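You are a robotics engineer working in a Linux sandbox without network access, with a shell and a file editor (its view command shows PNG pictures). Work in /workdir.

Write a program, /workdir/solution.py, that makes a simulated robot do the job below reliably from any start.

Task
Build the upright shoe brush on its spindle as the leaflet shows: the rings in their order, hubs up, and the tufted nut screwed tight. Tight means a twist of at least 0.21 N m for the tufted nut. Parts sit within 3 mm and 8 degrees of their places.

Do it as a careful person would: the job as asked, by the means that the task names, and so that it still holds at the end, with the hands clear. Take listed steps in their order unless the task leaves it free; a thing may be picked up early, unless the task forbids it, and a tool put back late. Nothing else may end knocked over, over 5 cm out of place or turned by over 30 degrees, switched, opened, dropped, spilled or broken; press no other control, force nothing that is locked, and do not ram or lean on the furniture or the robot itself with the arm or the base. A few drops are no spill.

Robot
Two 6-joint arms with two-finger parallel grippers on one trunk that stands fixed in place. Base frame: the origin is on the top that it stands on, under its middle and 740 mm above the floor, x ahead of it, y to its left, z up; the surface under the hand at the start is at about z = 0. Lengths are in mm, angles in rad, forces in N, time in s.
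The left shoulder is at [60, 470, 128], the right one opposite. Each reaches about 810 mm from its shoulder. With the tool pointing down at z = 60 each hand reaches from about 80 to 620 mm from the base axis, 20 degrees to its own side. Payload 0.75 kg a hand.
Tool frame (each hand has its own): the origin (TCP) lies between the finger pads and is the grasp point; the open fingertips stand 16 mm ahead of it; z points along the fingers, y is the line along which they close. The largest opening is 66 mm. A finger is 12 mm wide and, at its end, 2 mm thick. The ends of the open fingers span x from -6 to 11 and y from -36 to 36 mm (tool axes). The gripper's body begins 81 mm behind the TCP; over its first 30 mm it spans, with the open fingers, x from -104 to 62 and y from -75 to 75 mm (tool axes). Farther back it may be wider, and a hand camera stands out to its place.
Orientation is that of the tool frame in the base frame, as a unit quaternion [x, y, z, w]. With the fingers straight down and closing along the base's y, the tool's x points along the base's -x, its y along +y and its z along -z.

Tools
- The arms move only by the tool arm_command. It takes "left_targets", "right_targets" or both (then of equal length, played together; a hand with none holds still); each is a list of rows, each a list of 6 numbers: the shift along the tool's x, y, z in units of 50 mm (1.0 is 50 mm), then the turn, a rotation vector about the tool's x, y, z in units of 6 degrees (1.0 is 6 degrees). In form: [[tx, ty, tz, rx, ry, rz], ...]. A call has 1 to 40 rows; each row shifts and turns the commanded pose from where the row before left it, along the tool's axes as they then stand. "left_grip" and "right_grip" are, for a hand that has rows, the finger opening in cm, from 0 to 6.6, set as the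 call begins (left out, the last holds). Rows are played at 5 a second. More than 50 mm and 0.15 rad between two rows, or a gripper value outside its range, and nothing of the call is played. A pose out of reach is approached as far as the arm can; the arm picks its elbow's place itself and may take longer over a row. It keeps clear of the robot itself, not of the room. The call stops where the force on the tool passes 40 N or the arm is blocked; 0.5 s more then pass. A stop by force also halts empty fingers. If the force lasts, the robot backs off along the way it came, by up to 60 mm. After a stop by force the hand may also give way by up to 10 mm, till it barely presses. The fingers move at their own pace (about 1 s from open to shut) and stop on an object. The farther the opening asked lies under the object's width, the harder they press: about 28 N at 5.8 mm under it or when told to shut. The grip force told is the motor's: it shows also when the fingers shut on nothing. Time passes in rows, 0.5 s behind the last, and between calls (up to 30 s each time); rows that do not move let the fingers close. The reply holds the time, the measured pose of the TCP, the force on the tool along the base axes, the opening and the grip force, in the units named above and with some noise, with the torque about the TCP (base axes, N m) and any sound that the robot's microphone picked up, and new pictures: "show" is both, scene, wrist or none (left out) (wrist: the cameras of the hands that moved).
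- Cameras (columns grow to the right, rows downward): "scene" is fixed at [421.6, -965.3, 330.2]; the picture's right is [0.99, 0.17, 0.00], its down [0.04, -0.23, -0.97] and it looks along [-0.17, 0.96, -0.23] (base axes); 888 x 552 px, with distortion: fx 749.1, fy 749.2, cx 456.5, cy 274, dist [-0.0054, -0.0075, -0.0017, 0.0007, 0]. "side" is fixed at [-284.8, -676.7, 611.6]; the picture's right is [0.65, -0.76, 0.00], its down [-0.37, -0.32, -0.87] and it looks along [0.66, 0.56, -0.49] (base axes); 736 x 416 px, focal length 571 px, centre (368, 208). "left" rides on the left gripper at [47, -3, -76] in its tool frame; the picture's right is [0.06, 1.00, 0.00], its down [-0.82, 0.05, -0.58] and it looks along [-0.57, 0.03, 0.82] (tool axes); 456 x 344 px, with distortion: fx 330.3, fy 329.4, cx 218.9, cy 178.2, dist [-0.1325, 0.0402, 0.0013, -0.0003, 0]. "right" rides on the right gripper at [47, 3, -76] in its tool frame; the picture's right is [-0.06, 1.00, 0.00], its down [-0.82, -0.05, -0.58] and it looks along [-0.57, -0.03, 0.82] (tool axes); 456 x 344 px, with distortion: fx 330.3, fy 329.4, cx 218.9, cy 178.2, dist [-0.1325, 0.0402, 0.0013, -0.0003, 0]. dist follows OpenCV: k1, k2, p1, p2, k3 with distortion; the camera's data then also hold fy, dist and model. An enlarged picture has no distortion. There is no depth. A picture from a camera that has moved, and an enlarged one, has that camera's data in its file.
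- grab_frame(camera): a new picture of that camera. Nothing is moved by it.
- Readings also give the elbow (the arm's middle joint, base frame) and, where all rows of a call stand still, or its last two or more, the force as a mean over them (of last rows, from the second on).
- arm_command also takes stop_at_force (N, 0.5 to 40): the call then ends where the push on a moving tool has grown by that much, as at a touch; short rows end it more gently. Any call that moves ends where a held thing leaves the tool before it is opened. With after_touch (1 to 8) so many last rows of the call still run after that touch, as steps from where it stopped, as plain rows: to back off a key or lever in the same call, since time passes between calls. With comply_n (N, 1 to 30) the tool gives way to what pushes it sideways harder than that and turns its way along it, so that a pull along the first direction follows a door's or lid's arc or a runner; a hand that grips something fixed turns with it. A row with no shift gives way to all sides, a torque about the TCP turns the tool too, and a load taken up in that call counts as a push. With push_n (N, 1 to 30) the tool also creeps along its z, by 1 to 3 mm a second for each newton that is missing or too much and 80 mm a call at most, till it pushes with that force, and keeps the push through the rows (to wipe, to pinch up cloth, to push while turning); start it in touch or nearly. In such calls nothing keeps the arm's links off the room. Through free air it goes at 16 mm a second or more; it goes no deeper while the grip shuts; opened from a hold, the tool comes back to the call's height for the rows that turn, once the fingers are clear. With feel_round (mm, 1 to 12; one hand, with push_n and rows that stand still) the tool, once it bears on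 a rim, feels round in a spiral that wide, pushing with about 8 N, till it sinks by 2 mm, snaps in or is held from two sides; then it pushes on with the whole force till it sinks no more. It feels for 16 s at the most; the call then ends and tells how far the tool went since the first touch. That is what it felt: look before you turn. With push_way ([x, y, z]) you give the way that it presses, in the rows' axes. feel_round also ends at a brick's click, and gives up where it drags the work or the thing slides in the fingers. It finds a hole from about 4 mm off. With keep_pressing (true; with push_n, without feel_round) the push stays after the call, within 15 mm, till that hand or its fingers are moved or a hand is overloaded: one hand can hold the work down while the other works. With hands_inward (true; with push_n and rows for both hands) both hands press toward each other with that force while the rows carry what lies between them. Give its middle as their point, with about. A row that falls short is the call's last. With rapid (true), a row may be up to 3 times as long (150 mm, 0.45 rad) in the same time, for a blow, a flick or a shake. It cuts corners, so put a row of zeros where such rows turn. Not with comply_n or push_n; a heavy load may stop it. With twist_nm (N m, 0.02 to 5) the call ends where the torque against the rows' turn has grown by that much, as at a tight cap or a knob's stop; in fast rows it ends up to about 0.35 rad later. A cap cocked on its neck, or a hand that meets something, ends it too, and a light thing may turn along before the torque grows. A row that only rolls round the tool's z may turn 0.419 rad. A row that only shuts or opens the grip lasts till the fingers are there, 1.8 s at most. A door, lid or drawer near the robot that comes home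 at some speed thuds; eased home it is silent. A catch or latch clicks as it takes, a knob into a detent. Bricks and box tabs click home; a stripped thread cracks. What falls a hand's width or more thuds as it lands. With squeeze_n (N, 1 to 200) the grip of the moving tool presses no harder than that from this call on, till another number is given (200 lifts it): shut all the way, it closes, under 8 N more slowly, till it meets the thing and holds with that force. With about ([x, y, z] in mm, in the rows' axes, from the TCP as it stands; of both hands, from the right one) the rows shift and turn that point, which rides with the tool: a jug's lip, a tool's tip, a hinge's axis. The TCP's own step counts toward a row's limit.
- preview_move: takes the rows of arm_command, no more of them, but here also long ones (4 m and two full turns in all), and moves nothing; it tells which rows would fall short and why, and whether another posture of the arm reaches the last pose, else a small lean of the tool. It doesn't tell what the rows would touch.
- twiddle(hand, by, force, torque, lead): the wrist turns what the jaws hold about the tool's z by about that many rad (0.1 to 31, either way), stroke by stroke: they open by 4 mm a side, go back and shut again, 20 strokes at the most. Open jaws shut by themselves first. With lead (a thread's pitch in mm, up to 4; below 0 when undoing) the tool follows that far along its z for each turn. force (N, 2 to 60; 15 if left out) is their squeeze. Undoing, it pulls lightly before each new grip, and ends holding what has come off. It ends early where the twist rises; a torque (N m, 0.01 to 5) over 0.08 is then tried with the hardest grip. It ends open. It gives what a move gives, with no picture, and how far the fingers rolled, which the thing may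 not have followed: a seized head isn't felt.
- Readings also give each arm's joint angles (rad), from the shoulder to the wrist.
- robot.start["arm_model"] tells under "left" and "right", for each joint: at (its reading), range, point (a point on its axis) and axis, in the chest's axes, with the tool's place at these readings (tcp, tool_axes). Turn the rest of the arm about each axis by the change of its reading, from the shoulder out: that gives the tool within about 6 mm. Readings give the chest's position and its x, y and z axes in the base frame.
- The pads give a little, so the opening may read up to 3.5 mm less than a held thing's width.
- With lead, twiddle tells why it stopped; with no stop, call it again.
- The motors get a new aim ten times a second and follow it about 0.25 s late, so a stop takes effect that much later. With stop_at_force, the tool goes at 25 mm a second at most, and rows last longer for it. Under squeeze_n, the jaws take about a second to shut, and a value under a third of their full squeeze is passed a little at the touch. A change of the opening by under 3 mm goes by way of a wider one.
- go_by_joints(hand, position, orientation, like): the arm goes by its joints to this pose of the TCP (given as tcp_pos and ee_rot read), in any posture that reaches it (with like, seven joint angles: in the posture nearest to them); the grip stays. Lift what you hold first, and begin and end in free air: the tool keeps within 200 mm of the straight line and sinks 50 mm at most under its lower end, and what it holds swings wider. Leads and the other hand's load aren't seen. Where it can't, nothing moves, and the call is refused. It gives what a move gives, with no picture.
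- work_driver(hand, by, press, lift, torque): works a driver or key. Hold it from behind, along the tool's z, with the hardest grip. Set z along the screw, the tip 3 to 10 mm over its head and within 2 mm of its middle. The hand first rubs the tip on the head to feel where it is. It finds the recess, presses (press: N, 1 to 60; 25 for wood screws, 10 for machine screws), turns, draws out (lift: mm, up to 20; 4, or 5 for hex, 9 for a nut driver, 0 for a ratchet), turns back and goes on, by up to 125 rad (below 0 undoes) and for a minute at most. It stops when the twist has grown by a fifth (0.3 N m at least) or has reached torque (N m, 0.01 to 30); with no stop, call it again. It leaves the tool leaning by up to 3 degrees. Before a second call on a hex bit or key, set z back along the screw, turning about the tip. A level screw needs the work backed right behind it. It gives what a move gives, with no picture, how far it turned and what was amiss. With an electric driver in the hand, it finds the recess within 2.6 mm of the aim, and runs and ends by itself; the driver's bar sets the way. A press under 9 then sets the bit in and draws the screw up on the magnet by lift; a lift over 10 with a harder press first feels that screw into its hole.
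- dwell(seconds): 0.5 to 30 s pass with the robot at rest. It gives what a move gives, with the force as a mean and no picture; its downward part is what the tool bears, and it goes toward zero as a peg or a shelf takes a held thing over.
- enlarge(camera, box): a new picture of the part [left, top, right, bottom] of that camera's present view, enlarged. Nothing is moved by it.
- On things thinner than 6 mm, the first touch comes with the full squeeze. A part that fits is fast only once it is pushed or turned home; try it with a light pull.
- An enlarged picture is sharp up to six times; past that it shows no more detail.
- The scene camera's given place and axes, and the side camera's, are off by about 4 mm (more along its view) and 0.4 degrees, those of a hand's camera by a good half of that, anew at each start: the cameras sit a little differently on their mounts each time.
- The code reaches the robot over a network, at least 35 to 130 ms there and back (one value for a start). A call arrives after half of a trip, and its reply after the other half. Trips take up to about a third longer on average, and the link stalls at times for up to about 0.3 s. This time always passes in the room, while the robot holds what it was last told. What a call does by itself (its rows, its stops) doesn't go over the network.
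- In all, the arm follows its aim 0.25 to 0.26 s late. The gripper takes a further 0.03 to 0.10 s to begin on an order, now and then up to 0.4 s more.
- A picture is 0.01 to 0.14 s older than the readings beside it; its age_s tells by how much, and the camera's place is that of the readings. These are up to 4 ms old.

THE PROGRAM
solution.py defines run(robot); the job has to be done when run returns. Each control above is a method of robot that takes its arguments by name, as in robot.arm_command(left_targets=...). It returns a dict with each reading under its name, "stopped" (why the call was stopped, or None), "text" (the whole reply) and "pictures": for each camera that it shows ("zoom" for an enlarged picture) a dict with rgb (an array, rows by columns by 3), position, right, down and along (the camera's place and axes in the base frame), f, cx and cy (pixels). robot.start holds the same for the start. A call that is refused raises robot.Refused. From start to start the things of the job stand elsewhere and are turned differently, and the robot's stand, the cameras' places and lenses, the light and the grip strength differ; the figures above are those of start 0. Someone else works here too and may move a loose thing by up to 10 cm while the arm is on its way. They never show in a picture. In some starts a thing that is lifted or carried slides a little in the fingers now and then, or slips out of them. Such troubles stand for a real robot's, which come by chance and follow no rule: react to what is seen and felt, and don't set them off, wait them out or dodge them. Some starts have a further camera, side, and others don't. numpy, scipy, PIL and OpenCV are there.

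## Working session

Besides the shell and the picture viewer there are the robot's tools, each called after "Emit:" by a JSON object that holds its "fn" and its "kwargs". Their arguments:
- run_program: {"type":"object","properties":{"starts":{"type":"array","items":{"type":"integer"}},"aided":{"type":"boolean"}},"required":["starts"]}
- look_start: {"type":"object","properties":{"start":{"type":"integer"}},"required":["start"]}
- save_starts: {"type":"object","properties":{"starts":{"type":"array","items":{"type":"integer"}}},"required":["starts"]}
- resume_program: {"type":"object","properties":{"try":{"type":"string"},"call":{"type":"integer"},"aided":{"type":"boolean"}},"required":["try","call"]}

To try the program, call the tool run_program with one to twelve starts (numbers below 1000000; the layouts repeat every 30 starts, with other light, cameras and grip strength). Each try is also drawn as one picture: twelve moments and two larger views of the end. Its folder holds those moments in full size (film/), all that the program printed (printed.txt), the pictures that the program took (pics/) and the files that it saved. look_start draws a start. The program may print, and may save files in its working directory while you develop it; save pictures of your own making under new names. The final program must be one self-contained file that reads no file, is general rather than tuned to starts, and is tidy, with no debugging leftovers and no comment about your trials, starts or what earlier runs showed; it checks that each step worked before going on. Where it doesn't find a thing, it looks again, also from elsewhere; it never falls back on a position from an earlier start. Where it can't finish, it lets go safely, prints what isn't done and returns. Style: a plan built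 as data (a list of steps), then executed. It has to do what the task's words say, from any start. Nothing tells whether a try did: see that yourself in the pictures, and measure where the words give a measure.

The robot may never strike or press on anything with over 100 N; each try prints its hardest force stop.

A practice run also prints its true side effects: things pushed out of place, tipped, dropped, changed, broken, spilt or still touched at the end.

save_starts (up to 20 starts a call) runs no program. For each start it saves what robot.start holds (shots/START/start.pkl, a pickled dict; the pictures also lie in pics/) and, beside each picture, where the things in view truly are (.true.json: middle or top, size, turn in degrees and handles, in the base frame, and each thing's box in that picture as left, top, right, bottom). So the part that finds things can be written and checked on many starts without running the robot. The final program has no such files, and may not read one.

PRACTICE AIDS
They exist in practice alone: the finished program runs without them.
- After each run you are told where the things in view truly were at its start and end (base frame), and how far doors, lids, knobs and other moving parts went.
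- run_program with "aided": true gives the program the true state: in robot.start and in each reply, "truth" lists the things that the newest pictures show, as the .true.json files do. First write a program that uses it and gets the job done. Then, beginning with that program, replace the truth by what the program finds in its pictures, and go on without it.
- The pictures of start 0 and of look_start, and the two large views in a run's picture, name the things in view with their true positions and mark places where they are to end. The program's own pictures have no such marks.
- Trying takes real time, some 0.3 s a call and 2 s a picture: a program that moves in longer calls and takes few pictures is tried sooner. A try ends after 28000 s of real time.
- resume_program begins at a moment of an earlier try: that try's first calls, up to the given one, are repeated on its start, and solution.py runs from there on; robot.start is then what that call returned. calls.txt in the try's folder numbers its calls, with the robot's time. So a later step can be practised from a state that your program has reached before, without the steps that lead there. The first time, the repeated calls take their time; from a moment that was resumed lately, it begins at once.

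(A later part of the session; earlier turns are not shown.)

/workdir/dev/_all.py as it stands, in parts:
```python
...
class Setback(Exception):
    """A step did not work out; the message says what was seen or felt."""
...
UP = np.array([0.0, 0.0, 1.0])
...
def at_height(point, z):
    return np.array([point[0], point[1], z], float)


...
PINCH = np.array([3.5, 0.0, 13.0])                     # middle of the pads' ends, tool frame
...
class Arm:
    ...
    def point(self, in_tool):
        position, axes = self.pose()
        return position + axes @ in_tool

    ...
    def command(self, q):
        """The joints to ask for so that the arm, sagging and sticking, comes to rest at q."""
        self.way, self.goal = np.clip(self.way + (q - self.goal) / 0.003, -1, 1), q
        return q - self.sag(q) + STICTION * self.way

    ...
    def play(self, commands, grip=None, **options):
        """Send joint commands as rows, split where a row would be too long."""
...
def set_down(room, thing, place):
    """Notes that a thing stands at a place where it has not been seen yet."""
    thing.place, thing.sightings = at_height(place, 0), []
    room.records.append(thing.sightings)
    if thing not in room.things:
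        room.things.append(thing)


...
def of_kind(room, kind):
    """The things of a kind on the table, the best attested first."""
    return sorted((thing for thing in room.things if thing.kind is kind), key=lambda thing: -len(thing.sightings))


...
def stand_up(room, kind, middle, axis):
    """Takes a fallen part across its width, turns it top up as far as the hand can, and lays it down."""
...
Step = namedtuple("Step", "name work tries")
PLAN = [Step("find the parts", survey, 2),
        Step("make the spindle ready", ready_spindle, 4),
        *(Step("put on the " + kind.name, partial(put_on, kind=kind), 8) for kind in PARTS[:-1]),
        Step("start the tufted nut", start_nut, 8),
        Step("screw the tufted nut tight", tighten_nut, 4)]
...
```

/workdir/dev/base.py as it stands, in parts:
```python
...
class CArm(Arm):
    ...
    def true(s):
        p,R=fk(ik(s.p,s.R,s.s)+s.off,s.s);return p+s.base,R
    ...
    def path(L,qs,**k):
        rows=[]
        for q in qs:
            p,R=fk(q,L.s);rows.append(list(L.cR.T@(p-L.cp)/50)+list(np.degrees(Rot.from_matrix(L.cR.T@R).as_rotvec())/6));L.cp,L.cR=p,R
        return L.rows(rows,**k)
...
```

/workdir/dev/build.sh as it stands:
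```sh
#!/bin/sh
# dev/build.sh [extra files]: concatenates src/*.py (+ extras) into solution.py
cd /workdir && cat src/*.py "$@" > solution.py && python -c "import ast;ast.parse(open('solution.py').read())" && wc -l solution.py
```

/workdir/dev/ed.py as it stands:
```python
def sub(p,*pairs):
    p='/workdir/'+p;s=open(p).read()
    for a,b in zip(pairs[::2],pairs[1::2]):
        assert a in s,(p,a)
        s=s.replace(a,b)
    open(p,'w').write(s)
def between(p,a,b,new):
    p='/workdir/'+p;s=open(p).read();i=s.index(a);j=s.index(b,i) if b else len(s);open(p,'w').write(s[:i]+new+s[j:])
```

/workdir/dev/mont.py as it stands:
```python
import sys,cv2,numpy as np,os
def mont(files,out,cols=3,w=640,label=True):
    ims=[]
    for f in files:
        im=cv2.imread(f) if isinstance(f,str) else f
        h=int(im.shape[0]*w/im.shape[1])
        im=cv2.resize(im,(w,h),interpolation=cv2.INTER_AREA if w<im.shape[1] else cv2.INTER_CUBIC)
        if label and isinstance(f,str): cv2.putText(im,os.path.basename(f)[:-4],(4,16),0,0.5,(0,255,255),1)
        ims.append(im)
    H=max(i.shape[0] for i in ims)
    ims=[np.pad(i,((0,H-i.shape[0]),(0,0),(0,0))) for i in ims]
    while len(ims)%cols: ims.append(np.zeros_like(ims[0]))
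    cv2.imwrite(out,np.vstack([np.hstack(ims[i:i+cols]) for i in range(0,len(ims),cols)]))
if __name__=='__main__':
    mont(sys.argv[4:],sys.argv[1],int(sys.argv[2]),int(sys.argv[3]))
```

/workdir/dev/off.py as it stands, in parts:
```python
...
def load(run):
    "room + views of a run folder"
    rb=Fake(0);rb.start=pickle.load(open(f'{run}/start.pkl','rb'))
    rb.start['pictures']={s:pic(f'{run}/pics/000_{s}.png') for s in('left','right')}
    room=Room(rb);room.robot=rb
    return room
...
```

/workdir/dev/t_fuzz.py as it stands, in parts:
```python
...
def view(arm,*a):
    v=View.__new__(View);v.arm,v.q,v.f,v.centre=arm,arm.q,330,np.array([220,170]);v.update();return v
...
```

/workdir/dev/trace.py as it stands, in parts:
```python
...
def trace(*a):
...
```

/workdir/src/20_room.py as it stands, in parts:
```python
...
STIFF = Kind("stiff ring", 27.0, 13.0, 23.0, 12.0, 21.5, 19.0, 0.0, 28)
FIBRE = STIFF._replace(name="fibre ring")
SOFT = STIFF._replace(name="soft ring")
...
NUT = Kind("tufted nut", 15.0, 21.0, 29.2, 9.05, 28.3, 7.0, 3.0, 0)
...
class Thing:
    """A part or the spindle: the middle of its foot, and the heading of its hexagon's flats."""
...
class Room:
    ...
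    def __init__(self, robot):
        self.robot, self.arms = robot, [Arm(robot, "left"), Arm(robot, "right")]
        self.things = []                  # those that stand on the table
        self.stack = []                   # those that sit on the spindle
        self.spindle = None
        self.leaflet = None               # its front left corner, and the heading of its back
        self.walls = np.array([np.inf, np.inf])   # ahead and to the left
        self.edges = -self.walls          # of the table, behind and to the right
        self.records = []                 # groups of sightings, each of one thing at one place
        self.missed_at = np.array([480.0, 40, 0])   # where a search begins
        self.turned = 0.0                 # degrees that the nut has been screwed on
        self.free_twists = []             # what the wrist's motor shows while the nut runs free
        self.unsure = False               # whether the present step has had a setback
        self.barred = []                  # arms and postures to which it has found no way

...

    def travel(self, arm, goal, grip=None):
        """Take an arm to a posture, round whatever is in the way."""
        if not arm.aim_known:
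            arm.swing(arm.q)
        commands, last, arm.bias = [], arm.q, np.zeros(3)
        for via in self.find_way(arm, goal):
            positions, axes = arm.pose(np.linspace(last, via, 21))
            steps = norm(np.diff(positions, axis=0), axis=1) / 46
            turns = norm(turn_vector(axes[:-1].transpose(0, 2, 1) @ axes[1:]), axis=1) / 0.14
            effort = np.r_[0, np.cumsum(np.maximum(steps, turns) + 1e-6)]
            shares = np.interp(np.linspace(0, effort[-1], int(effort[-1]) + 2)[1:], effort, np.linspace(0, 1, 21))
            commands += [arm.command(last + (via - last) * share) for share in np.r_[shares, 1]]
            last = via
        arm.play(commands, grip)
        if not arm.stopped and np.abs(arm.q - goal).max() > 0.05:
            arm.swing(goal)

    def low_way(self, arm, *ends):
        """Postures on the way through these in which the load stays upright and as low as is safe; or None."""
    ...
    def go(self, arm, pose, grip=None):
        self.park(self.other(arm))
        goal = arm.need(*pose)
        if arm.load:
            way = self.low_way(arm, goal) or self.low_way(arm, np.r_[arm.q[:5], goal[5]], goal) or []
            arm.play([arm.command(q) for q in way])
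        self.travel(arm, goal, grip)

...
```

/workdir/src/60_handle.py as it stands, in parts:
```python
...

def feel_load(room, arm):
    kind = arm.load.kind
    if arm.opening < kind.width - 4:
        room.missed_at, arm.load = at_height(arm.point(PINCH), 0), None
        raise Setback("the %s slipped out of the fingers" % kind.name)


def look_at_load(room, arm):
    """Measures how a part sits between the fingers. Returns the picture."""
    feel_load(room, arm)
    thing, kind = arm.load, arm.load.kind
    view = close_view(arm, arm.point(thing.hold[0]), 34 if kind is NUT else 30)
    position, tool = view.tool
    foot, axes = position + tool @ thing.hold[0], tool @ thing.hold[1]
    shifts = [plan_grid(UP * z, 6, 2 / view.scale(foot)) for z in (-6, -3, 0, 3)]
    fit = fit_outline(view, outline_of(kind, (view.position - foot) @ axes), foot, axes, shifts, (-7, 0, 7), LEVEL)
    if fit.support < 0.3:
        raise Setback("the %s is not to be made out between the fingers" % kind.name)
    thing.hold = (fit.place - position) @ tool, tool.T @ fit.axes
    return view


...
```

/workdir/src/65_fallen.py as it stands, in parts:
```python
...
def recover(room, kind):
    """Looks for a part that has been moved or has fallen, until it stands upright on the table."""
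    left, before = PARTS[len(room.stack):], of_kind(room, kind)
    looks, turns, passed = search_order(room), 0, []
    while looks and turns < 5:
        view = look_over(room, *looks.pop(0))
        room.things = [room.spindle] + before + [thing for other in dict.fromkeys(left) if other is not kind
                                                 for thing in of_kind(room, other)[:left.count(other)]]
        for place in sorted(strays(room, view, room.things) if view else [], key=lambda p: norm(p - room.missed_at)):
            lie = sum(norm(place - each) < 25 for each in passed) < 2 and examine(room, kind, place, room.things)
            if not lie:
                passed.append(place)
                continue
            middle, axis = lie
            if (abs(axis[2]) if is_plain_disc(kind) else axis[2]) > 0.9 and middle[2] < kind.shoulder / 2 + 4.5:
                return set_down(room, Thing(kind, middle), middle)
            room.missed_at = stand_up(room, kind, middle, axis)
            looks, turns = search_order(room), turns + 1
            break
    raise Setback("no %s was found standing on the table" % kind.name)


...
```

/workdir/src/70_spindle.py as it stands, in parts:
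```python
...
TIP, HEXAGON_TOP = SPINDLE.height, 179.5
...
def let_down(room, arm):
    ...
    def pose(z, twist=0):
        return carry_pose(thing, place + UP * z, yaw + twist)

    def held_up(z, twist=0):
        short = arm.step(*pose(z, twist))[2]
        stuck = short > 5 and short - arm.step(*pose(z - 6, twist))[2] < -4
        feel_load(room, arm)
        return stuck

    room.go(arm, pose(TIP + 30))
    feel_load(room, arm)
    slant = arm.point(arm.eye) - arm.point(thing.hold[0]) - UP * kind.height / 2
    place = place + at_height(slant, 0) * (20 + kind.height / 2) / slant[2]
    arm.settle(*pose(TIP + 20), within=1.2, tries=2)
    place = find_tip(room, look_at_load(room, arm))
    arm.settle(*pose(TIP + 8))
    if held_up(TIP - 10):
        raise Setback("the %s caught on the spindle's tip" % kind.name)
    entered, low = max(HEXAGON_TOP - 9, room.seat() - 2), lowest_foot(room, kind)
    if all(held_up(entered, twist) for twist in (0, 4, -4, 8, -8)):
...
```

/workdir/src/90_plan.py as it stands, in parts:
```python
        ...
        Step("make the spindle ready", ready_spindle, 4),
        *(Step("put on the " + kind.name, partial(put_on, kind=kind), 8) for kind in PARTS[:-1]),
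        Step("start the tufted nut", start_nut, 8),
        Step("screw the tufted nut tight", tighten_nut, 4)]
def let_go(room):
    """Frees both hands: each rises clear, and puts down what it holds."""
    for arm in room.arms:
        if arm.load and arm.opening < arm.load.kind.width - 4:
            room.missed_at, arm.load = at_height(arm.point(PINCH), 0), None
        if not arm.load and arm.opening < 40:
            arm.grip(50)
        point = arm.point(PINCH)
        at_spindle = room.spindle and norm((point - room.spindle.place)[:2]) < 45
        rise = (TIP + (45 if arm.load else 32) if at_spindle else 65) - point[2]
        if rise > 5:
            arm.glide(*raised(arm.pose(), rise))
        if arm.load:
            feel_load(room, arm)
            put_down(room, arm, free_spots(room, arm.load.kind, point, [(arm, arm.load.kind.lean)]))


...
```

```bash
cd /workdir; python - <<'E'
import sys,re; sys.path.insert(0,'dev')
from ed import *
between('src/60_handle.py','def feel_load','def look_at_load','')
for f in ('60_handle','70_spindle','80_nut','90_plan'):
    sub('src/%s.py'%f,'feel_load(room, arm)','room.feel_load(arm)')
sub('src/70_spindle.py','''    room.go(arm, pose(TIP + 30))
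    room.feel_load(arm)
''','''    room.go(arm, pose(TIP + 30))
''')
sub('src/20_room.py','''    def travel(self, arm, goal, grip=None):''','''    def feel_load(self, arm):
        """Raises a setback if the fingers have lost what they held."""
        thing = arm.load
        if thing and (arm.opening < thing.kind.width - 4 or "left the tool" in str(arm.stopped)):
            self.missed_at, arm.load = at_height(arm.point(PINCH), 0), None
            raise Setback("the %s slipped out of the fingers" % thing.kind.name)

    def follow(self, arm, way, grip=None):
        arm.play([arm.command(q) for q in way], grip)
        self.feel_load(arm)
        if arm.stopped:
            raise Setback("the %s arm was stopped on its way: %s" % (arm.side, arm.stopped))

    def travel(self, arm, goal, grip=None):''',
'''        commands, last, arm.bias = [], arm.q, np.zeros(3)''','''        way, last, arm.bias = [], arm.q, np.zeros(3)''',
'''            commands += [arm.command(last + (via - last) * share) for share in np.r_[shares, 1]]
            last = via
        arm.play(commands, grip)
        if not arm.stopped and np.abs(arm.q - goal).max() > 0.05:''','''            way += [last + (via - last) * share for share in np.r_[shares, 1]]
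            last = via
        self.follow(arm, way, grip)
        if np.abs(arm.q - goal).max() > 0.05:''',
'''        if arm.load:
            way = self.low_way(arm, goal) or self.low_way(arm, np.r_[arm.q[:5], goal[5]], goal) or []
            arm.play([arm.command(q) for q in way])
''','''        way = arm.load and (self.low_way(arm, goal) or self.low_way(arm, np.r_[arm.q[:5], goal[5]], goal))
        if way:
            self.follow(arm, way)
''','''        self.turned = 0.0  ''','''        self.found_at = UP * 1e3          # where a search last ended
        self.turned = 0.0  ''')
sub('src/65_fallen.py','''                return set_down(room, Thing(kind, middle), middle)
''','''                if norm(middle - room.found_at) > 22:
                    room.found_at = middle
                    return set_down(room, Thing(kind, middle), middle)
                # It could not be picked up here, so it only looks upright.
                middle, axis, room.found_at = at_height(middle, kind.height - kind.shoulder / 2), -UP, UP * 1e3
''')
sub('src/90_plan.py','''        if arm.load and arm.opening < arm.load.kind.width - 4:
            room.missed_at, arm.load = at_height(arm.point(PINCH), 0), None
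''','''        room.feel_load(arm)
''','''        if arm.load:
            room.feel_load(arm)
            put_down''','''        if arm.load:
            put_down''',', 8) for kind',', 10) for kind','start_nut, 8)','start_nut, 10)')
E
grep -h -A3 "left the tool" runs/0*/trace.txt | cut -c1-260 | sed 's/  */ /g' | head -12; grep -n "left the tool" runs/030_start11/calls.txt | cut -c1-300; sed -n 158p runs/030_start11/calls.txt | cut -c1-200;  grep -h "!TXT\|!REF" runs/02[6-9]*/trace.txt runs/03*/trace.txt | grep -v thud | cut -c14-330 | sed 's/  */ /g'
```

```text
 386.3 #318 !TXT stopped in row 6 (right hand): the held thing left the tool; the commanded pose is now the measured one
 386.3 #318 truth 0:((247,-5,100),-147,0) 1:((247,-4,33),-86,0) 2:((246,-5,97),-26,0) 3:((247,-4,143),-146,0) 4:((247,-4,51),-87,0) 5:((247,-4,120),-26,0) 6:((246,-4,74),-29,0) 7:((247,-5,166),35,0) 8:((247,-5,183),-23,0)
 386.3 #318 glide [245.4 0.6 218.4] miss [ 1.5 -0.4 -25.6] F [2.6 3.4 3.4] w 0.00
 386.3 #318 >put_down right 
--
 446.2 #338 !TXT heard: thud | stopped in row 9 (left hand): the held thing left the tool; the commanded pose is now the measured one
 446.2 #338 truth 8:((432,278,15),-71,90)
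 446.2 #338 !SETBACK the clamp washer slipped out of the fingers
 446.2 #338 >let_go 
--
 194.1 #139 !TXT heard: thud | stopped (right hand): the held thing left the tool; the commanded pose is now the measured one
 194.9 #140 step [163.6 99.8 236.4] miss [-0.5 0. 1.4] F [ 1.6 20.3 6.5] w 0.00
158 220.1 s arm_command
TXT stopped in row 3 (left hand): the torque grew by the amount asked; the commanded pose is now the measured one
TXT stopped in row 1 (left hand): the held thing left the tool; the commanded pose is now the measured one
!TXT stopped in row 5 (right hand): the held thing left the tool; the commanded pose is now the measured one
TXT stopped in row 4 (right hand): the torque grew by the amount asked; the commanded pose is now the measured one
T left hand out of reach, approached as far as the arm can: row 6 (row 6: joint 5 at its end (1 is at the shoulder); short by 10.0 mm and 0.0 rad)
 !REFUSED go_by_joints it found no way there; nothing moved
 !TXT right hand out of reach, approached as far as the arm can: row 1 (row 1: the arm would meet the robot's body; short by 6.0 mm and 0.0 rad)
```

```bash
cd /workdir; python - <<'E'
import sys,re; sys.path.insert(0,'dev')
from ed import *
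sub('src/20_room.py','''        if thing and (arm.opening < thing.kind.width - 4 or "left the tool" in str(arm.stopped)):''','''        if thing and arm.opening < thing.kind.width - 4:''')
E
cat > dev/x_inject2.py <<'E'

# experiment: inverted ring / nut, a mis-started nut, an interrupted tightening
_I = dict(takes=0)
def _invert(room):
    n = int(round(room.robot.start['truth'][0]['centre'][0]))
    _I['n'] = n = {k: i for i, k in enumerate(XS)}.get(n, n)
    for kind in [(STIFF,), (FIBRE, NUT), (SOFT,), (STIFF, NUT)][n % 4]:
        thing = min(of_kind(room, kind), key=lambda t: norm(t.place - [300, 150, 0])); room.things.remove(thing)
        room.missed_at = stand_up(room, kind, thing.place + UP * kind.shoulder / 2, -UP); trace('UPSET', kind)
        _I[kind.name] = room.missed_at
PLAN.insert(2, Step('invert', _invert, 1))
_rec, _ft, _tn = recover, find_tip, take_nut
def recover(room, kind):
    room.missed_at = _I.pop(kind.name, room.missed_at); _rec(room, kind)
def find_tip(room, view):
    place = _ft(room, view)
    if view.arm.load.kind is NUT and 'off' not in _I:
        _I['off'] = [2.0, 3.0, 5.0, 9.0][_I['n'] % 4]; trace('UPSET nut off', _I['off']); return place + [_I['off'], 0, 0]
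    return place
def take_nut(room, arm):
    _tn(room, arm); _I['takes'] += 1
    if _I['takes'] == 4: trace('UPSET interrupt'); raise Setback('injected')
E
python - <<'E'
import json
xs=[int(json.load(open(f'/workdir/shots/{n}/pics/000_scene.true.json'))['things'][0]['centre'][0]) for n in (4,12,15,16,22,27)]
open('/workdir/dev/x_inject2.py','a').write('XS = %s\n'%xs);print(xs)
E
dev/build.sh dev/trace.py dev/x_inject2.py; python dev/lint.py; cd dev; OMP_NUM_THREADS=1 python t_fuzz.py 5
```

```text
[310, 377, 354, 284, 427, 87]
1849 solution.py
5 ok spindle->166,175@5 (22.0, 'follow:1', 'fixture', 'ball17', [-16, -16, 338]) 1s {}
```

Emit:
{"fn": "run_program", "kwargs": {"starts": [4,12,15,16,22,27], "aided": true}}

```text
start 4: the program ran to its end; ended at 873 s after 672 calls; force stops 0; side effects: none; picture: runs/031_start4/film.png
truly, at the start (base frame, mm): brush spindle middle [310.0, 53.0, 100.0], turned -84.0 degrees; drive collar middle [217.0, -266.0, 7.0], turned -95.0 degrees; stiff brush ring middle [280.0, -76.0, 12.0], turned -112.0 degrees; fibre brush ring middle [276.0, 259.0, 12.0], turned 2.0 degrees; stiff brush ring middle [151.0, 296.0, 12.0], turned -175.0 degrees; soft brush ring middle [143.0, 41.0, 12.0], turned 30.0 degrees; fibre brush ring middle [307.0, -236.0, 12.0], turned 178.0 degrees; soft brush ring middle [448.0, 316.0, 12.0], turned -42.0 degrees; clamp washer middle [346.0, 220.0, 6.0], turned -58.0 degrees; tufted nut middle [416.0, 79.0, 16.0], turned -108.0 degrees; leaflet middle [539.0, -209.0, 133.0], turned -99.0 degrees
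truly, at the end (base frame, mm): brush spindle middle [295.0, 53.0, 100.0], turned -99.0 degrees; drive collar middle [295.0, 53.0, 33.0], turned -39.0 degrees; stiff brush ring middle [295.0, 53.0, 51.0], turned -99.0 degrees; fibre brush ring middle [294.0, 53.0, 143.0], turned -159.0 degrees; stiff brush ring middle [294.0, 53.0, 97.0], turned -159.0 degrees; soft brush ring middle [295.0, 53.0, 120.0], turned 139.0 degrees; fibre brush ring middle [295.0, 53.0, 74.0], turned -104.0 degrees; soft brush ring middle [295.0, 53.0, 166.0], turned 144.0 degrees; clamp washer middle [295.0, 53.0, 183.0], turned 140.0 degrees; tufted nut middle [295.0, 53.0, 204.0], turned -39.0 degrees; leaflet middle [539.0, -209.0, 133.0], turned -99.0 degrees
put on the drive collar: the drive collar is not where it was seen
put on the stiff ring: the fingers shut to 0.0 mm on the stiff ring
put on the stiff ring: the spindle is not where it was seen
put on the stiff ring: the spindle is not where it was seen
put on the stiff ring: the spindle is not where it was seen
put on the stiff ring: the spindle is not where it was seen
put on the stiff ring: the spindle is not where it was seen
put on the stiff ring: the spindle is not where it was seen
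put on the stiff ring: the spindle is not where it was seen
put on the stiff ring: the spindle is not where it was seen
screw the tufted nut tight: injected
screw the tufted nut tight: the tufted nut does not show on the spindle
the tufted nut took a twist of 0.40 N m after 7.3 turns

start 12: the program ran to its end; ended at 1020 s after 730 calls; force stops 0; side effects: none; picture: runs/031_start12/film.png
truly, at the start (base frame, mm): brush spindle middle [377.0, -73.0, 100.0], turned 163.0 degrees; drive collar middle [336.0, -314.0, 7.0], turned -40.0 degrees; stiff brush ring middle [366.0, -227.0, 12.0], turned -152.0 degrees; fibre brush ring middle [317.0, 239.0, 12.0], turned 148.0 degrees; stiff brush ring middle [461.0, 172.0, 12.0], turned -47.0 degrees; soft brush ring middle [261.0, -263.0, 12.0], turned -6.0 degrees; fibre brush ring middle [199.0, -87.0, 12.0], turned -54.0 degrees; soft brush ring middle [166.0, 47.0, 12.0], turned 115.0 degrees; clamp washer middle [448.0, 85.0, 6.0], turned -29.0 degrees; tufted nut middle [264.0, 39.0, 16.0], turned -73.0 degrees; leaflet middle [598.0, -248.0, 133.0], turned -100.0 degrees
truly, at the end (base frame, mm): brush spindle middle [377.0, -75.0, 100.0], turned 161.0 degrees; drive collar middle [377.0, -75.0, 33.0], turned -139.0 degrees; stiff brush ring middle [377.0, -75.0, 51.0], turned -17.0 degrees; fibre brush ring middle [377.0, -75.0, 143.0], turned -139.0 degrees; stiff brush ring middle [378.0, -75.0, 97.0], turned 41.0 degrees; soft brush ring middle [377.0, -75.0, 120.0], turned -139.0 degrees; fibre brush ring middle [377.0, -74.0, 74.0], turned 41.0 degrees; soft brush ring middle [377.0, -75.0, 166.0], turned 40.0 degrees; clamp washer middle [377.0, -74.0, 183.0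], turned 40.0 degrees; tufted nut middle [377.0, -75.0, 204.0], turned -154.0 degrees; leaflet middle [598.0, -248.0, 133.0], turned -100.0 degrees
put on the fibre ring: the fibre ring has slid in the fingers
put on the clamp washer: the clamp washer slipped out of the fingers
start the tufted nut: the tufted nut is not where it was seen
start the tufted nut: the tufted nut caught on the spindle's tip
screw the tufted nut tight: injected
the tufted nut took a twist of 0.37 N m after 6.1 turns

start 15: the program ran to its end; ended at 1167 s after 720 calls; force stops 0; side effects: none; picture: runs/031_start15/film.png
truly, at the start (base frame, mm): brush spindle middle [354.0, 65.0, 100.0], turned -90.0 degrees; drive collar middle [347.0, -137.0, 7.0], turned 155.0 degrees; stiff brush ring middle [276.0, -241.0, 12.0], turned -75.0 degrees; fibre brush ring middle [231.0, 150.0, 12.0], turned -76.0 degrees; stiff brush ring middle [379.0, 295.0, 12.0], turned -115.0 degrees; soft brush ring middle [250.0, 14.0, 12.0], turned 176.0 degrees; fibre brush ring middle [131.0, -42.0, 12.0], turned -147.0 degrees; soft brush ring middle [281.0, 391.0, 12.0], turned -125.0 degrees; clamp washer middle [455.0, 187.0, 6.0], turned -151.0 degrees; tufted nut middle [545.0, 106.0, 16.0], turned -107.0 degrees; leaflet middle [556.0, -187.0, 133.0], turned -99.0 degrees
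truly, at the end (base frame, mm): brush spindle middle [378.0, 120.0, 100.0], turned -85.0 degrees; drive collar middle [378.0, 120.0, 33.0], turned -145.0 degrees; stiff brush ring middle [379.0, 120.0, 97.0], turned -25.0 degrees; fibre brush ring middle [378.0, 120.0, 74.0], turned 31.0 degrees; stiff brush ring middle [379.0, 120.0, 51.0], turned -24.0 degrees; soft brush ring middle [378.0, 120.0, 166.0], turned 35.0 degrees; fibre brush ring middle [378.0, 119.0, 143.0], turned -85.0 degrees; soft brush ring middle [378.0, 119.0, 120.0], turned -25.0 degrees; clamp washer middle [378.0, 119.0, 183.0], turned -145.0 degrees; tufted nut middle [727.0, 94.0, 16.0], turned -3.0 degrees; leaflet middle [556.0, -187.0, 133.0], turned -99.0 degrees
make the spindle ready: the spindle's tip is not to be made out
make the spindle ready: the spindle is not where it was seen
put on the soft ring: the fingers shut to 0.0 mm on the soft ring
screw the tufted nut tight: the fingers do not sit well on the tufted nut
screw the tufted nut tight: no tufted nut was found standing on the table
screw the tufted nut tight: no tufted nut was found standing on the table
screw the tufted nut tight: the spindle's tip is not to be made out
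not done: screw the tufted nut tight

start 16: the program ran to its end; ended at 850 s after 591 calls; force stops 0; side effects: none; picture: runs/031_start16/film.png
truly, at the start (base frame, mm): brush spindle middle [284.0, 36.0, 100.0], turned -97.0 degrees; drive collar middle [187.0, 211.0, 7.0], turned -129.0 degrees; stiff brush ring middle [126.0, -8.0, 12.0], turned -174.0 degrees; fibre brush ring middle [165.0, 100.0, 12.0], turned -42.0 degrees; stiff brush ring middle [313.0, 180.0, 12.0], turned 6.0 degrees; soft brush ring middle [214.0, -102.0, 12.0], turned 143.0 degrees; fibre brush ring middle [143.0, -202.0, 12.0], turned 45.0 degrees; soft brush ring middle [416.0, 62.0, 12.0], turned -82.0 degrees; clamp washer middle [232.0, 340.0, 6.0], turned -122.0 degrees; tufted nut middle [86.0, 59.0, 16.0], turned 152.0 degrees; leaflet middle [498.0, -248.0, 133.0], turned -100.0 degrees
truly, at the end (base frame, mm): brush spindle middle [284.0, 36.0, 100.0], turned -97.0 degrees; drive collar middle [284.0, 35.0, 33.0], turned -97.0 degrees; stiff brush ring middle [284.0, 36.0, 51.0], turned 82.0 degrees; fibre brush ring middle [284.0, 36.0, 74.0], turned 85.0 degrees; stiff brush ring middle [284.0, 35.0, 97.0], turned -157.0 degrees; soft brush ring middle [284.0, 36.0, 120.0], turned -35.0 degrees; fibre brush ring middle [284.0, 36.0, 143.0], turned -156.0 degrees; soft brush ring middle [284.0, 36.0, 166.0], turned -97.0 degrees; clamp washer middle [284.0, 35.0, 183.0], turned -37.0 degrees; tufted nut middle [551.0, -11.0, 14.0], turned 43.0 degrees; leaflet middle [498.0, -248.0, 133.0], turned -100.0 degrees
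put on the stiff ring: no stiff ring was found standing on the table
start the tufted nut: the tufted nut is not where it was seen
screw the tufted nut tight: the fingers do not sit well on the tufted nut
screw the tufted nut tight: the spindle is not where it was seen
screw the tufted nut tight: the spindle is not where it was seen
screw the tufted nut tight: the spindle is not where it was seen
not done: screw the tufted nut tight

start 22: the program ran to its end; ended at 671 s after 533 calls; force stops 0; side effects: none; picture: runs/031_start22/film.png
truly, at the start (base frame, mm): brush spindle middle [427.0, 136.0, 100.0], turned 88.0 degrees; drive collar middle [290.0, 142.0, 7.0], turned -63.0 degrees; stiff brush ring middle [313.0, -77.0, 12.0], turned -33.0 degrees; fibre brush ring middle [400.0, 381.0, 12.0], turned -148.0 degrees; stiff brush ring middle [373.0, 269.0, 12.0], turned 166.0 degrees; soft brush ring middle [319.0, -173.0, 12.0], turned -159.0 degrees; fibre brush ring middle [329.0, 16.0, 12.0], turned -12.0 degrees; soft brush ring middle [131.0, 30.0, 12.0], turned -122.0 degrees; clamp washer middle [286.0, 393.0, 6.0], turned 137.0 degrees; tufted nut middle [79.0, 182.0, 16.0], turned -75.0 degrees; leaflet middle [548.0, -198.0, 133.0], turned -100.0 degrees
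truly, at the end (base frame, mm): brush spindle middle [424.0, 135.0, 100.0], turned 84.0 degrees; drive collar middle [424.0, 135.0, 33.0], turned -156.0 degrees; stiff brush ring middle [424.0, 135.0, 51.0], turned 24.0 degrees; fibre brush ring middle [424.0, 135.0, 74.0], turned -36.0 degrees; stiff brush ring middle [424.0, 135.0, 97.0], turned -36.0 degrees; soft brush ring middle [424.0, 135.0, 120.0], turned -96.0 degrees; fibre brush ring middle [424.0, 135.0, 143.0], turned -36.0 degrees; soft brush ring middle [424.0, 135.0, 166.0], turned 25.0 degrees; clamp washer middle [424.0, 135.0, 183.0], turned -36.0 degrees; tufted nut middle [424.0, 135.0, 204.0], turned 175.0 degrees; leaflet middle [548.0, -198.0, 133.0], turned -100.0 degrees
put on the stiff ring: the fingers shut to 0.0 mm on the stiff ring
screw the tufted nut tight: injected
the tufted nut took a twist of 0.36 N m after 6.3 turns

start 27: the program ran to its end; ended at 638 s after 499 calls; force stops 0; side effects: none; picture: runs/031_start27/film.png
truly, at the start (base frame, mm): brush spindle middle [87.0, -157.0, 100.0], turned -17.0 degrees; drive collar middle [280.0, 18.0, 7.0], turned -75.0 degrees; stiff brush ring middle [335.0, -218.0, 12.0], turned -178.0 degrees; fibre brush ring middle [331.0, 232.0, 12.0], turned 74.0 degrees; stiff brush ring middle [443.0, 181.0, 12.0], turned -49.0 degrees; soft brush ring middle [235.0, 98.0, 12.0], turned 4.0 degrees; fibre brush ring middle [245.0, -119.0, 12.0], turned -1.0 degrees; soft brush ring middle [151.0, 162.0, 12.0], turned 36.0 degrees; clamp washer middle [566.0, 154.0, 6.0], turned 106.0 degrees; tufted nut middle [338.0, 309.0, 16.0], turned -159.0 degrees; leaflet middle [521.0, -172.0, 133.0], turned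 -97.0 degrees
truly, at the end (base frame, mm): brush spindle middle [87.0, -157.0, 100.0], turned -17.0 degrees; drive collar middle [87.0, -157.0, 33.0], turned 163.0 degrees; stiff brush ring middle [87.0, -157.0, 51.0], turned 163.0 degrees; fibre brush ring middle [87.0, -157.0, 143.0], turned 164.0 degrees; stiff brush ring middle [87.0, -157.0, 97.0], turned -18.0 degrees; soft brush ring middle [87.0, -157.0, 166.0], turned 44.0 degrees; fibre brush ring middle [87.0, -157.0, 74.0], turned -17.0 degrees; soft brush ring middle [87.0, -157.0, 120.0], turned 104.0 degrees; clamp washer middle [87.0, -157.0, 183.0], turned 162.0 degrees; tufted nut middle [96.0, -151.0, 209.0], turned 16.0 degrees; leaflet middle [521.0, -172.0, 133.0], turned -97.0 degrees
screw the tufted nut tight: the tufted nut does not show on the spindle
screw the tufted nut tight: the tufted nut does not show on the spindle
screw the tufted nut tight: the tufted nut does not show on the spindle
screw the tufted nut tight: the tufted nut does not show on the spindle
not done: screw the tufted nut tight
```

```bash
cd /workdir
for n in 4 16; do echo "## $n"; grep -B3 "SETBACK the spindle is not" runs/031_start$n/trace.txt | grep "fit" | sed 's/  */ /g; s/turn.*at/at/' | cut -c1-110 | head -8; done; echo; grep "fit view_base" runs/031_start16/trace.txt | tail -3 | sed 's/  */ /g; s/turn.*at/at/'; grep -h "fit view_base" runs/029*/trace.txt runs/03*/trace.txt | awk '{print $7}' | sort -n | awk '{a[NR]=$1} END{for(i=0;i<=10;i++)printf "%s ",a[int(1+i*NR/100)]; print NR}'; python dev/mont.py view/a.png 3 456 $(grep -B3 "SETBACK the spindle is not" runs/031_start4/trace.txt | grep -o "view_base f[0-9]*" | head -2 | awk '{print "runs/031_start4/"$2"*"}') $(ls runs/031_start16/*view_base* | tail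 -1) $(ls runs/031_start15/*view_from_above* | tail -1) $(grep -B1 "SETBACK the tufted nut does not" runs/031_start4/trace.txt | grep -o "release_nut f[0-9]*" | awk '{print "runs/031_start4/"$2"*"}') $(ls runs/031_start27/*release* | tail -1)
```

```text
## 4
 311.2 #225 fit view_from_aside f035 sup 0.21 d [ 0.8 -1.3 0. ] at [300.6 47.1 -0. ]
 320.3 #230 fit view_from_aside f036 sup 0.23 d [ 2.4 1.8 -0. ] at [294.1 45.4 -0. ]
 330.4 #235 fit view_from_aside f037 sup 0.32 d [ 6.3 -5.9 -0. ] at [302.4 36.6 -0. ]
 340.8 #240 fit view_from_aside f038 sup 0.17 d [ 3.6 -3.9 -0. ] at [307.8 48.2 0. ]
 351.0 #245 fit view_from_aside f039 sup 0.22 d [ 4.8 1.7 -0. ] at [298.9 45.9 -0. ]
 361.2 #250 fit view_from_aside f040 sup 0.35 d [ 5.4 -5.5 -0. ] at [302.2 37.7 -0. ]
 371.4 #255 fit view_from_aside f041 sup 0.32 d [ 2.7 -6.4 0. ] at [307.1 39. 0. ]
 381.7 #260 fit view_from_aside f042 sup 0.31 d [ 2.5 -4.6 -0. ] at [302.9 39. 0. ]
## 16
 832.9 #576 fit view_base f080 sup 0.38 d [1.1 2.8 0. ] at [284.8 33.3 0. ]
 832.9 #576 fit view_from_aside f080 sup 0.37 d [0.2 3.3 0. ] at [285. 36.6 0. ]
 839.0 #582 fit view_base f082 sup 0.48 d [-0.9 1.1 -0. ] at [282.8 31.6 -0. ]
 839.0 #582 fit view_from_aside f082 sup 0.35 d [2.6 5.2 0. ] at [285.4 36.8 -0. ]
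 845.2 #588 fit view_base f084 sup 0.48 d [-1.1 1. -0. ] at [282.6 31.5 -0. ]
 845.2 #588 fit view_from_aside f084 sup 0.43 d [ 3.3 5.9 -0. ] at [285.9 37.4 -0. ]

 839.0 #582 fit view_base f082 sup 0.48 d [-0.9 1.1 -0. ] at [282.8 31.6 -0. ]
 843.0 #586 fit view_base f083 sup 0.44 d [-0.5 3. 0. ] at [283.2 33.5 0. ]
 845.2 #588 fit view_base f084 sup 0.48 d [-1.1 1. -0. ] at [282.6 31.5 -0. ]
0.11 0.13 0.15 0.24 0.31 0.35 0.35 0.36 0.37 0.37 0.37 313
```

View /workdir/view/a.png

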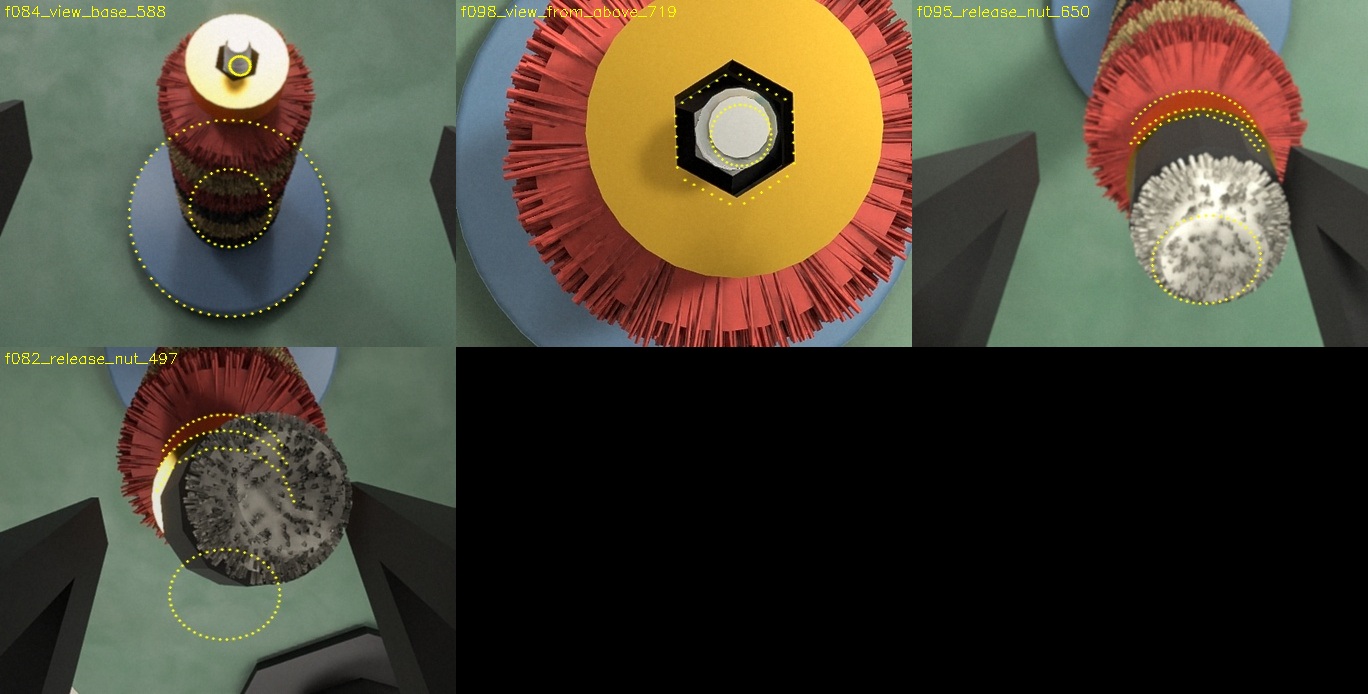

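```bash
cd /workdir; awk '$1>265 && $1<325' runs/031_start4/trace.txt | grep -v " step \| glide " | sed 's/  */ /g; s/turn.*at/at/' | cut -c1-130 | tail -24; cat dev/x_nut.py | head -30; python dev/mont.py view/a.png 3 456 runs/031_start4/f035* runs/031_start4/f036* $(ls runs/031_start15/*view_from_above* | sed -n 5p); grep "release_nut" runs/031_start*/trace.txt | awk '{a[$1]=a[$1]" "$8} END{for(k in a)print k,a[k]}'
```

```text
 298.9 #221 grip 0 w 0.00 N 14.30 tw -0.11 [140.3 182.2 24.1]
 298.9 #221 !SETBACK the fingers shut to 0.0 mm on the stiff ring
 298.9 #221 >let_go 
 304.6 #222 truth 4:((139,177,12),0,180)
 304.6 #222 grip 50 w 7.60 N 0.10 tw -0.04 [143.2 182. 25.1]
 306.6 #223 truth 4:((140,177,53),-1,180)
 306.6 #223 >view_from_aside left
 311.2 #224 truth 4:((269,95,260),-134,160)
 311.2 #225 fit view_base f035 sup 0.13 d [-12.2 -6.9 -0. ] at [299.8 48.5 -0. ]
 311.2 #225 fit view_from_aside f035 sup 0.21 d [ 0.8 -1.3 0. ] at [300.6 47.1 -0. ]
 311.2 #225 >look_over [312. 55.4 0. ]
 312.7 #226 truth 4:((308,56,255),-134,178)
 312.7 #227 !SETBACK the spindle is not where it was seen
 312.7 #227 >let_go 
 318.4 #228 truth 4:((309,55,255),-135,178)
 318.4 #228 grip 50 w 8.60 N 0.00 tw 0.07 [313.4 54.8 269.6]
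 318.4 #228 >view_from_aside left
 320.3 #229 truth 4:((268,95,260),-135,159)
 320.3 #230 fit view_base f036 sup 0.15 d [-20.3 -11.8 -0. ] at [291.7 43.6 -0. ]
 320.3 #230 fit view_from_aside f036 sup 0.23 d [ 2.4 1.8 -0. ] at [294.1 45.4 -0. ]
 320.3 #230 >look_over [312. 55.4 0. ]
 322.3 #231 truth 4:((308,54,254),-135,178)
 322.3 #232 !SETBACK the spindle is not where it was seen
 322.3 #232 >let_go 

def _fake(room): room.stack = PARTS[:-1]
PLAN[2:-2] = [Step("fake", _fake, 1)]
runs/031_start27/trace.txt:  0.28 0.18 0.21 0.28
runs/031_start22/trace.txt:  0.65 0.69 0.66 0.62 0.66 0.77 0.76 0.64
runs/031_start4/trace.txt:  0.61 0.54 0.57 0.54 0.53 0.58 0.54 0.63 0.23 0.59 0.55
runs/031_start12/trace.txt:  0.55 0.49 0.49 0.47 0.58 0.61 0.60
runs/031_start16/trace.txt:  0.38
runs/031_start15/trace.txt:  0.38
runs/031_start12/trace.txt:1015.4  d
```

View /workdir/view/a.png

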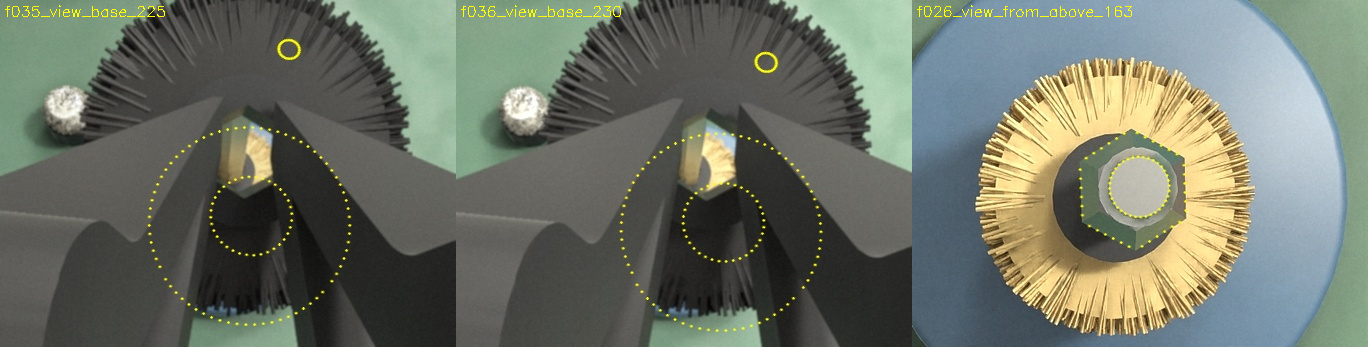

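```bash
cd /workdir; F=""; for d in runs/026* runs/029* runs/03*; do l=$(awk '/===== start the tufted/{on=1} on && /fit find_tip/' $d/trace.txt | tail -1); [ -n "$l" ] && echo "$l" | awk -v d=$d '{print $7, d"/"$5}'; done | sort -n > /tmp/ft.txt; awk '{printf "%s ",$1}' /tmp/ft.txt; python dev/mont.py view/a.png 3 456 $(head -3 /tmp/ft.txt | awk '{print $2"*"}'); for n in 12 15 16 27 22; do echo "## $n"; grep -A8 "UPSET nut off" runs/031_start$n/trace.txt | grep -B3 -A3 -m1 "roll\|let_go" | sed 's/  */ /g; s/truth.*9:/9:/' | cut -c1-110; done
```

```text
0.44 0.44 0.52 0.58 0.59 0.62 0.64 0.65 0.68 0.69 0.70 0.72 0.72 0.72 0.72 0.73 0.73 0.74 0.75 0.75 0.76 0.77 0.79 0.80 0.80 0.82 0.86 ## 12
## 15
## 16
## 27
## 22
```

View /workdir/view/a.png

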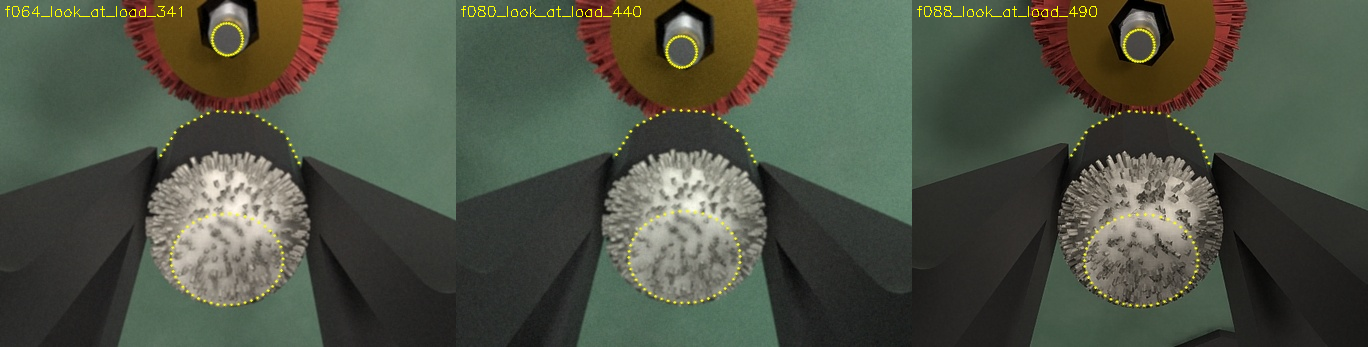

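```bash
cd /workdir; for d in 031_start12 031_start15 031_start16 031_start27 031_start22 031_start4 030_start21 029_start29 029_start37; do echo "## $d"; awk '/===== start the tufted/{on=1} on && /fit find_tip/{p=1} p' runs/$d/trace.txt | grep -B3 -m1 " roll\|let_go" | sed 's/  */ /g; s/truth.*9:/9:/' | cut -c1-100; done; ls runs/031_start15/state* runs/029_start29/state* | tr '\n' ' '
```

```text
## 031_start12
 847.5 #592 step [373.8 -71.5 212.6] miss [-0.12 0.12 -0.3 ] F [13.7 16.1 6.6] w 28.30
 848.4 #593 9:((379,-73,215),-95,1)
 848.4 #593 step [373.1 -71.4 208.4] miss [-0.8 0.3 7. ] F [11.5 13.7 9.9] w 28.30
 848.4 #593 >let_go 
## 031_start15
 551.5 #433 9:((383,119,215),-79,0)
 551.5 #433 step [379.4 112. 206.1] miss [-1.1 -0.7 5.1] F [ 10.8 -12.1 7.3] w 28.30
 555.1 #434 9:((381,119,215),-47,0)
 555.1 #434 roll 329.54 w 28.30 N 25.40 tw 0.08 [379.1 113.5 206.1]
## 031_start16
 808.1 #556 9:((293,36,215),89,1)
 808.1 #556 step [294. 28. 204.7] miss [0.1 0.4 4.5] F [ 9. -15.8 8. ] w 28.20
 811.7 #557 9:((293,37,215),120,0)
 811.7 #557 roll 329.19 w 28.20 N 33.10 tw 0.06 [294.3 29.7 205. ]
## 031_start27
 598.2 #469 9:((91,-157,214),-7,0)
 598.2 #469 step [ 88.1 -155.4 204.8] miss [-0.3 -0.2 5.4] F [ 1.2 1.7 14.4] w 27.90
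 601.7 #470 9:((90,-156,214),24,0)
 601.7 #470 roll 330.00 w 27.90 N 33.20 tw 0.15 [ 86.2 -154.1 204.7]
## 031_start22
 525.5 #410 9:((429,135,215),-74,1)
 525.5 #410 step [433.6 136.7 204.7] miss [-0.2 0.3 4.8] F [ 14.8 -11.5 8.6] w 28.60
 529.4 #411 9:((427,135,211),-42,0)
 529.4 #411 roll 329.71 w 28.60 N 28.30 tw 0.13 [432. 136.8 201.5]
## 031_start4
 670.1 #487 9:((312,54,214),32,1)
 670.1 #487 step [315.3 51.9 203.2] miss [-0.3 0.5 5.3] F [ 9.3 -12.9 7.2] w 28.10
 675.0 #488 9:((310,53,214),63,1)
 675.0 #488 roll 329.76 w 28.10 N 21.00 tw 0.10 [315. 52.4 202.2]
## 030_start21
 628.7 #473 9:((268,-114,215),-61,0)
 628.7 #473 step [ 270.2 -117.6 203.8] miss [-0.6 0.3 5. ] F [7.3 8.4 6.9] w 28.10
 632.3 #474 9:((268,-115,211),-30,0)
 632.3 #474 roll 329.82 w 28.10 N 33.20 tw 0.16 [ 269.1 -118.7 200.4]
## 029_start29
 429.7 #345 9:((274,5,214),-153,1)
 429.7 #345 step [275.2 4.7 203.9] miss [-0.7 -0. 4.4] F [ 8.5 -16.7 8.9] w 28.10
 433.3 #346 9:((275,5,211),-122,0)
 433.3 #346 roll 330.00 w 28.10 N 32.90 tw 0.11 [277.5 5.5 201. ]
## 029_start37
 463.3 #386 9:((444,140,212),107,0)
 463.3 #386 step [443.1 141.5 203.3] miss [-0.4 0.1 2. ] F [ 16.3 -13.3 7.4] w 28.10
 466.9 #387 9:((444,140,211),138,0)
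 466.9 #387 roll 330.00 w 28.10 N 32.80 tw 0.10 [444. 143. 202.3]
runs/029_start29/state_0.pkl runs/029_start29/state_110.pkl runs/029_start29/state_151.pkl runs/029_start29/state_190.pkl runs/029_start29/state_224.pkl runs/029_start29/state_259.pkl runs/029_start29/state_288.pkl runs/029_start29/state_30.pkl runs/029_start29/state_318.pkl runs/029_start29/state_346.pkl runs/029_start29/state_35.pkl runs/029_start29/state_77.pkl runs/031_start15/state_0.pkl runs/031_start15/state_130.pkl runs/031_start15/state_163.pkl runs/031_start15/state_217.pkl runs/031_start15/state_249.pkl runs/031_start15/state_282.pkl runs/031_start15/state_30.pkl runs/031_start15/state_361.pkl runs/031_start15/state_389.pkl runs/031_start15/state_43.pkl runs/031_start15/state_434.pkl runs/031_start15/state_59.pkl runs/031_start15/state_97.pkl 
```

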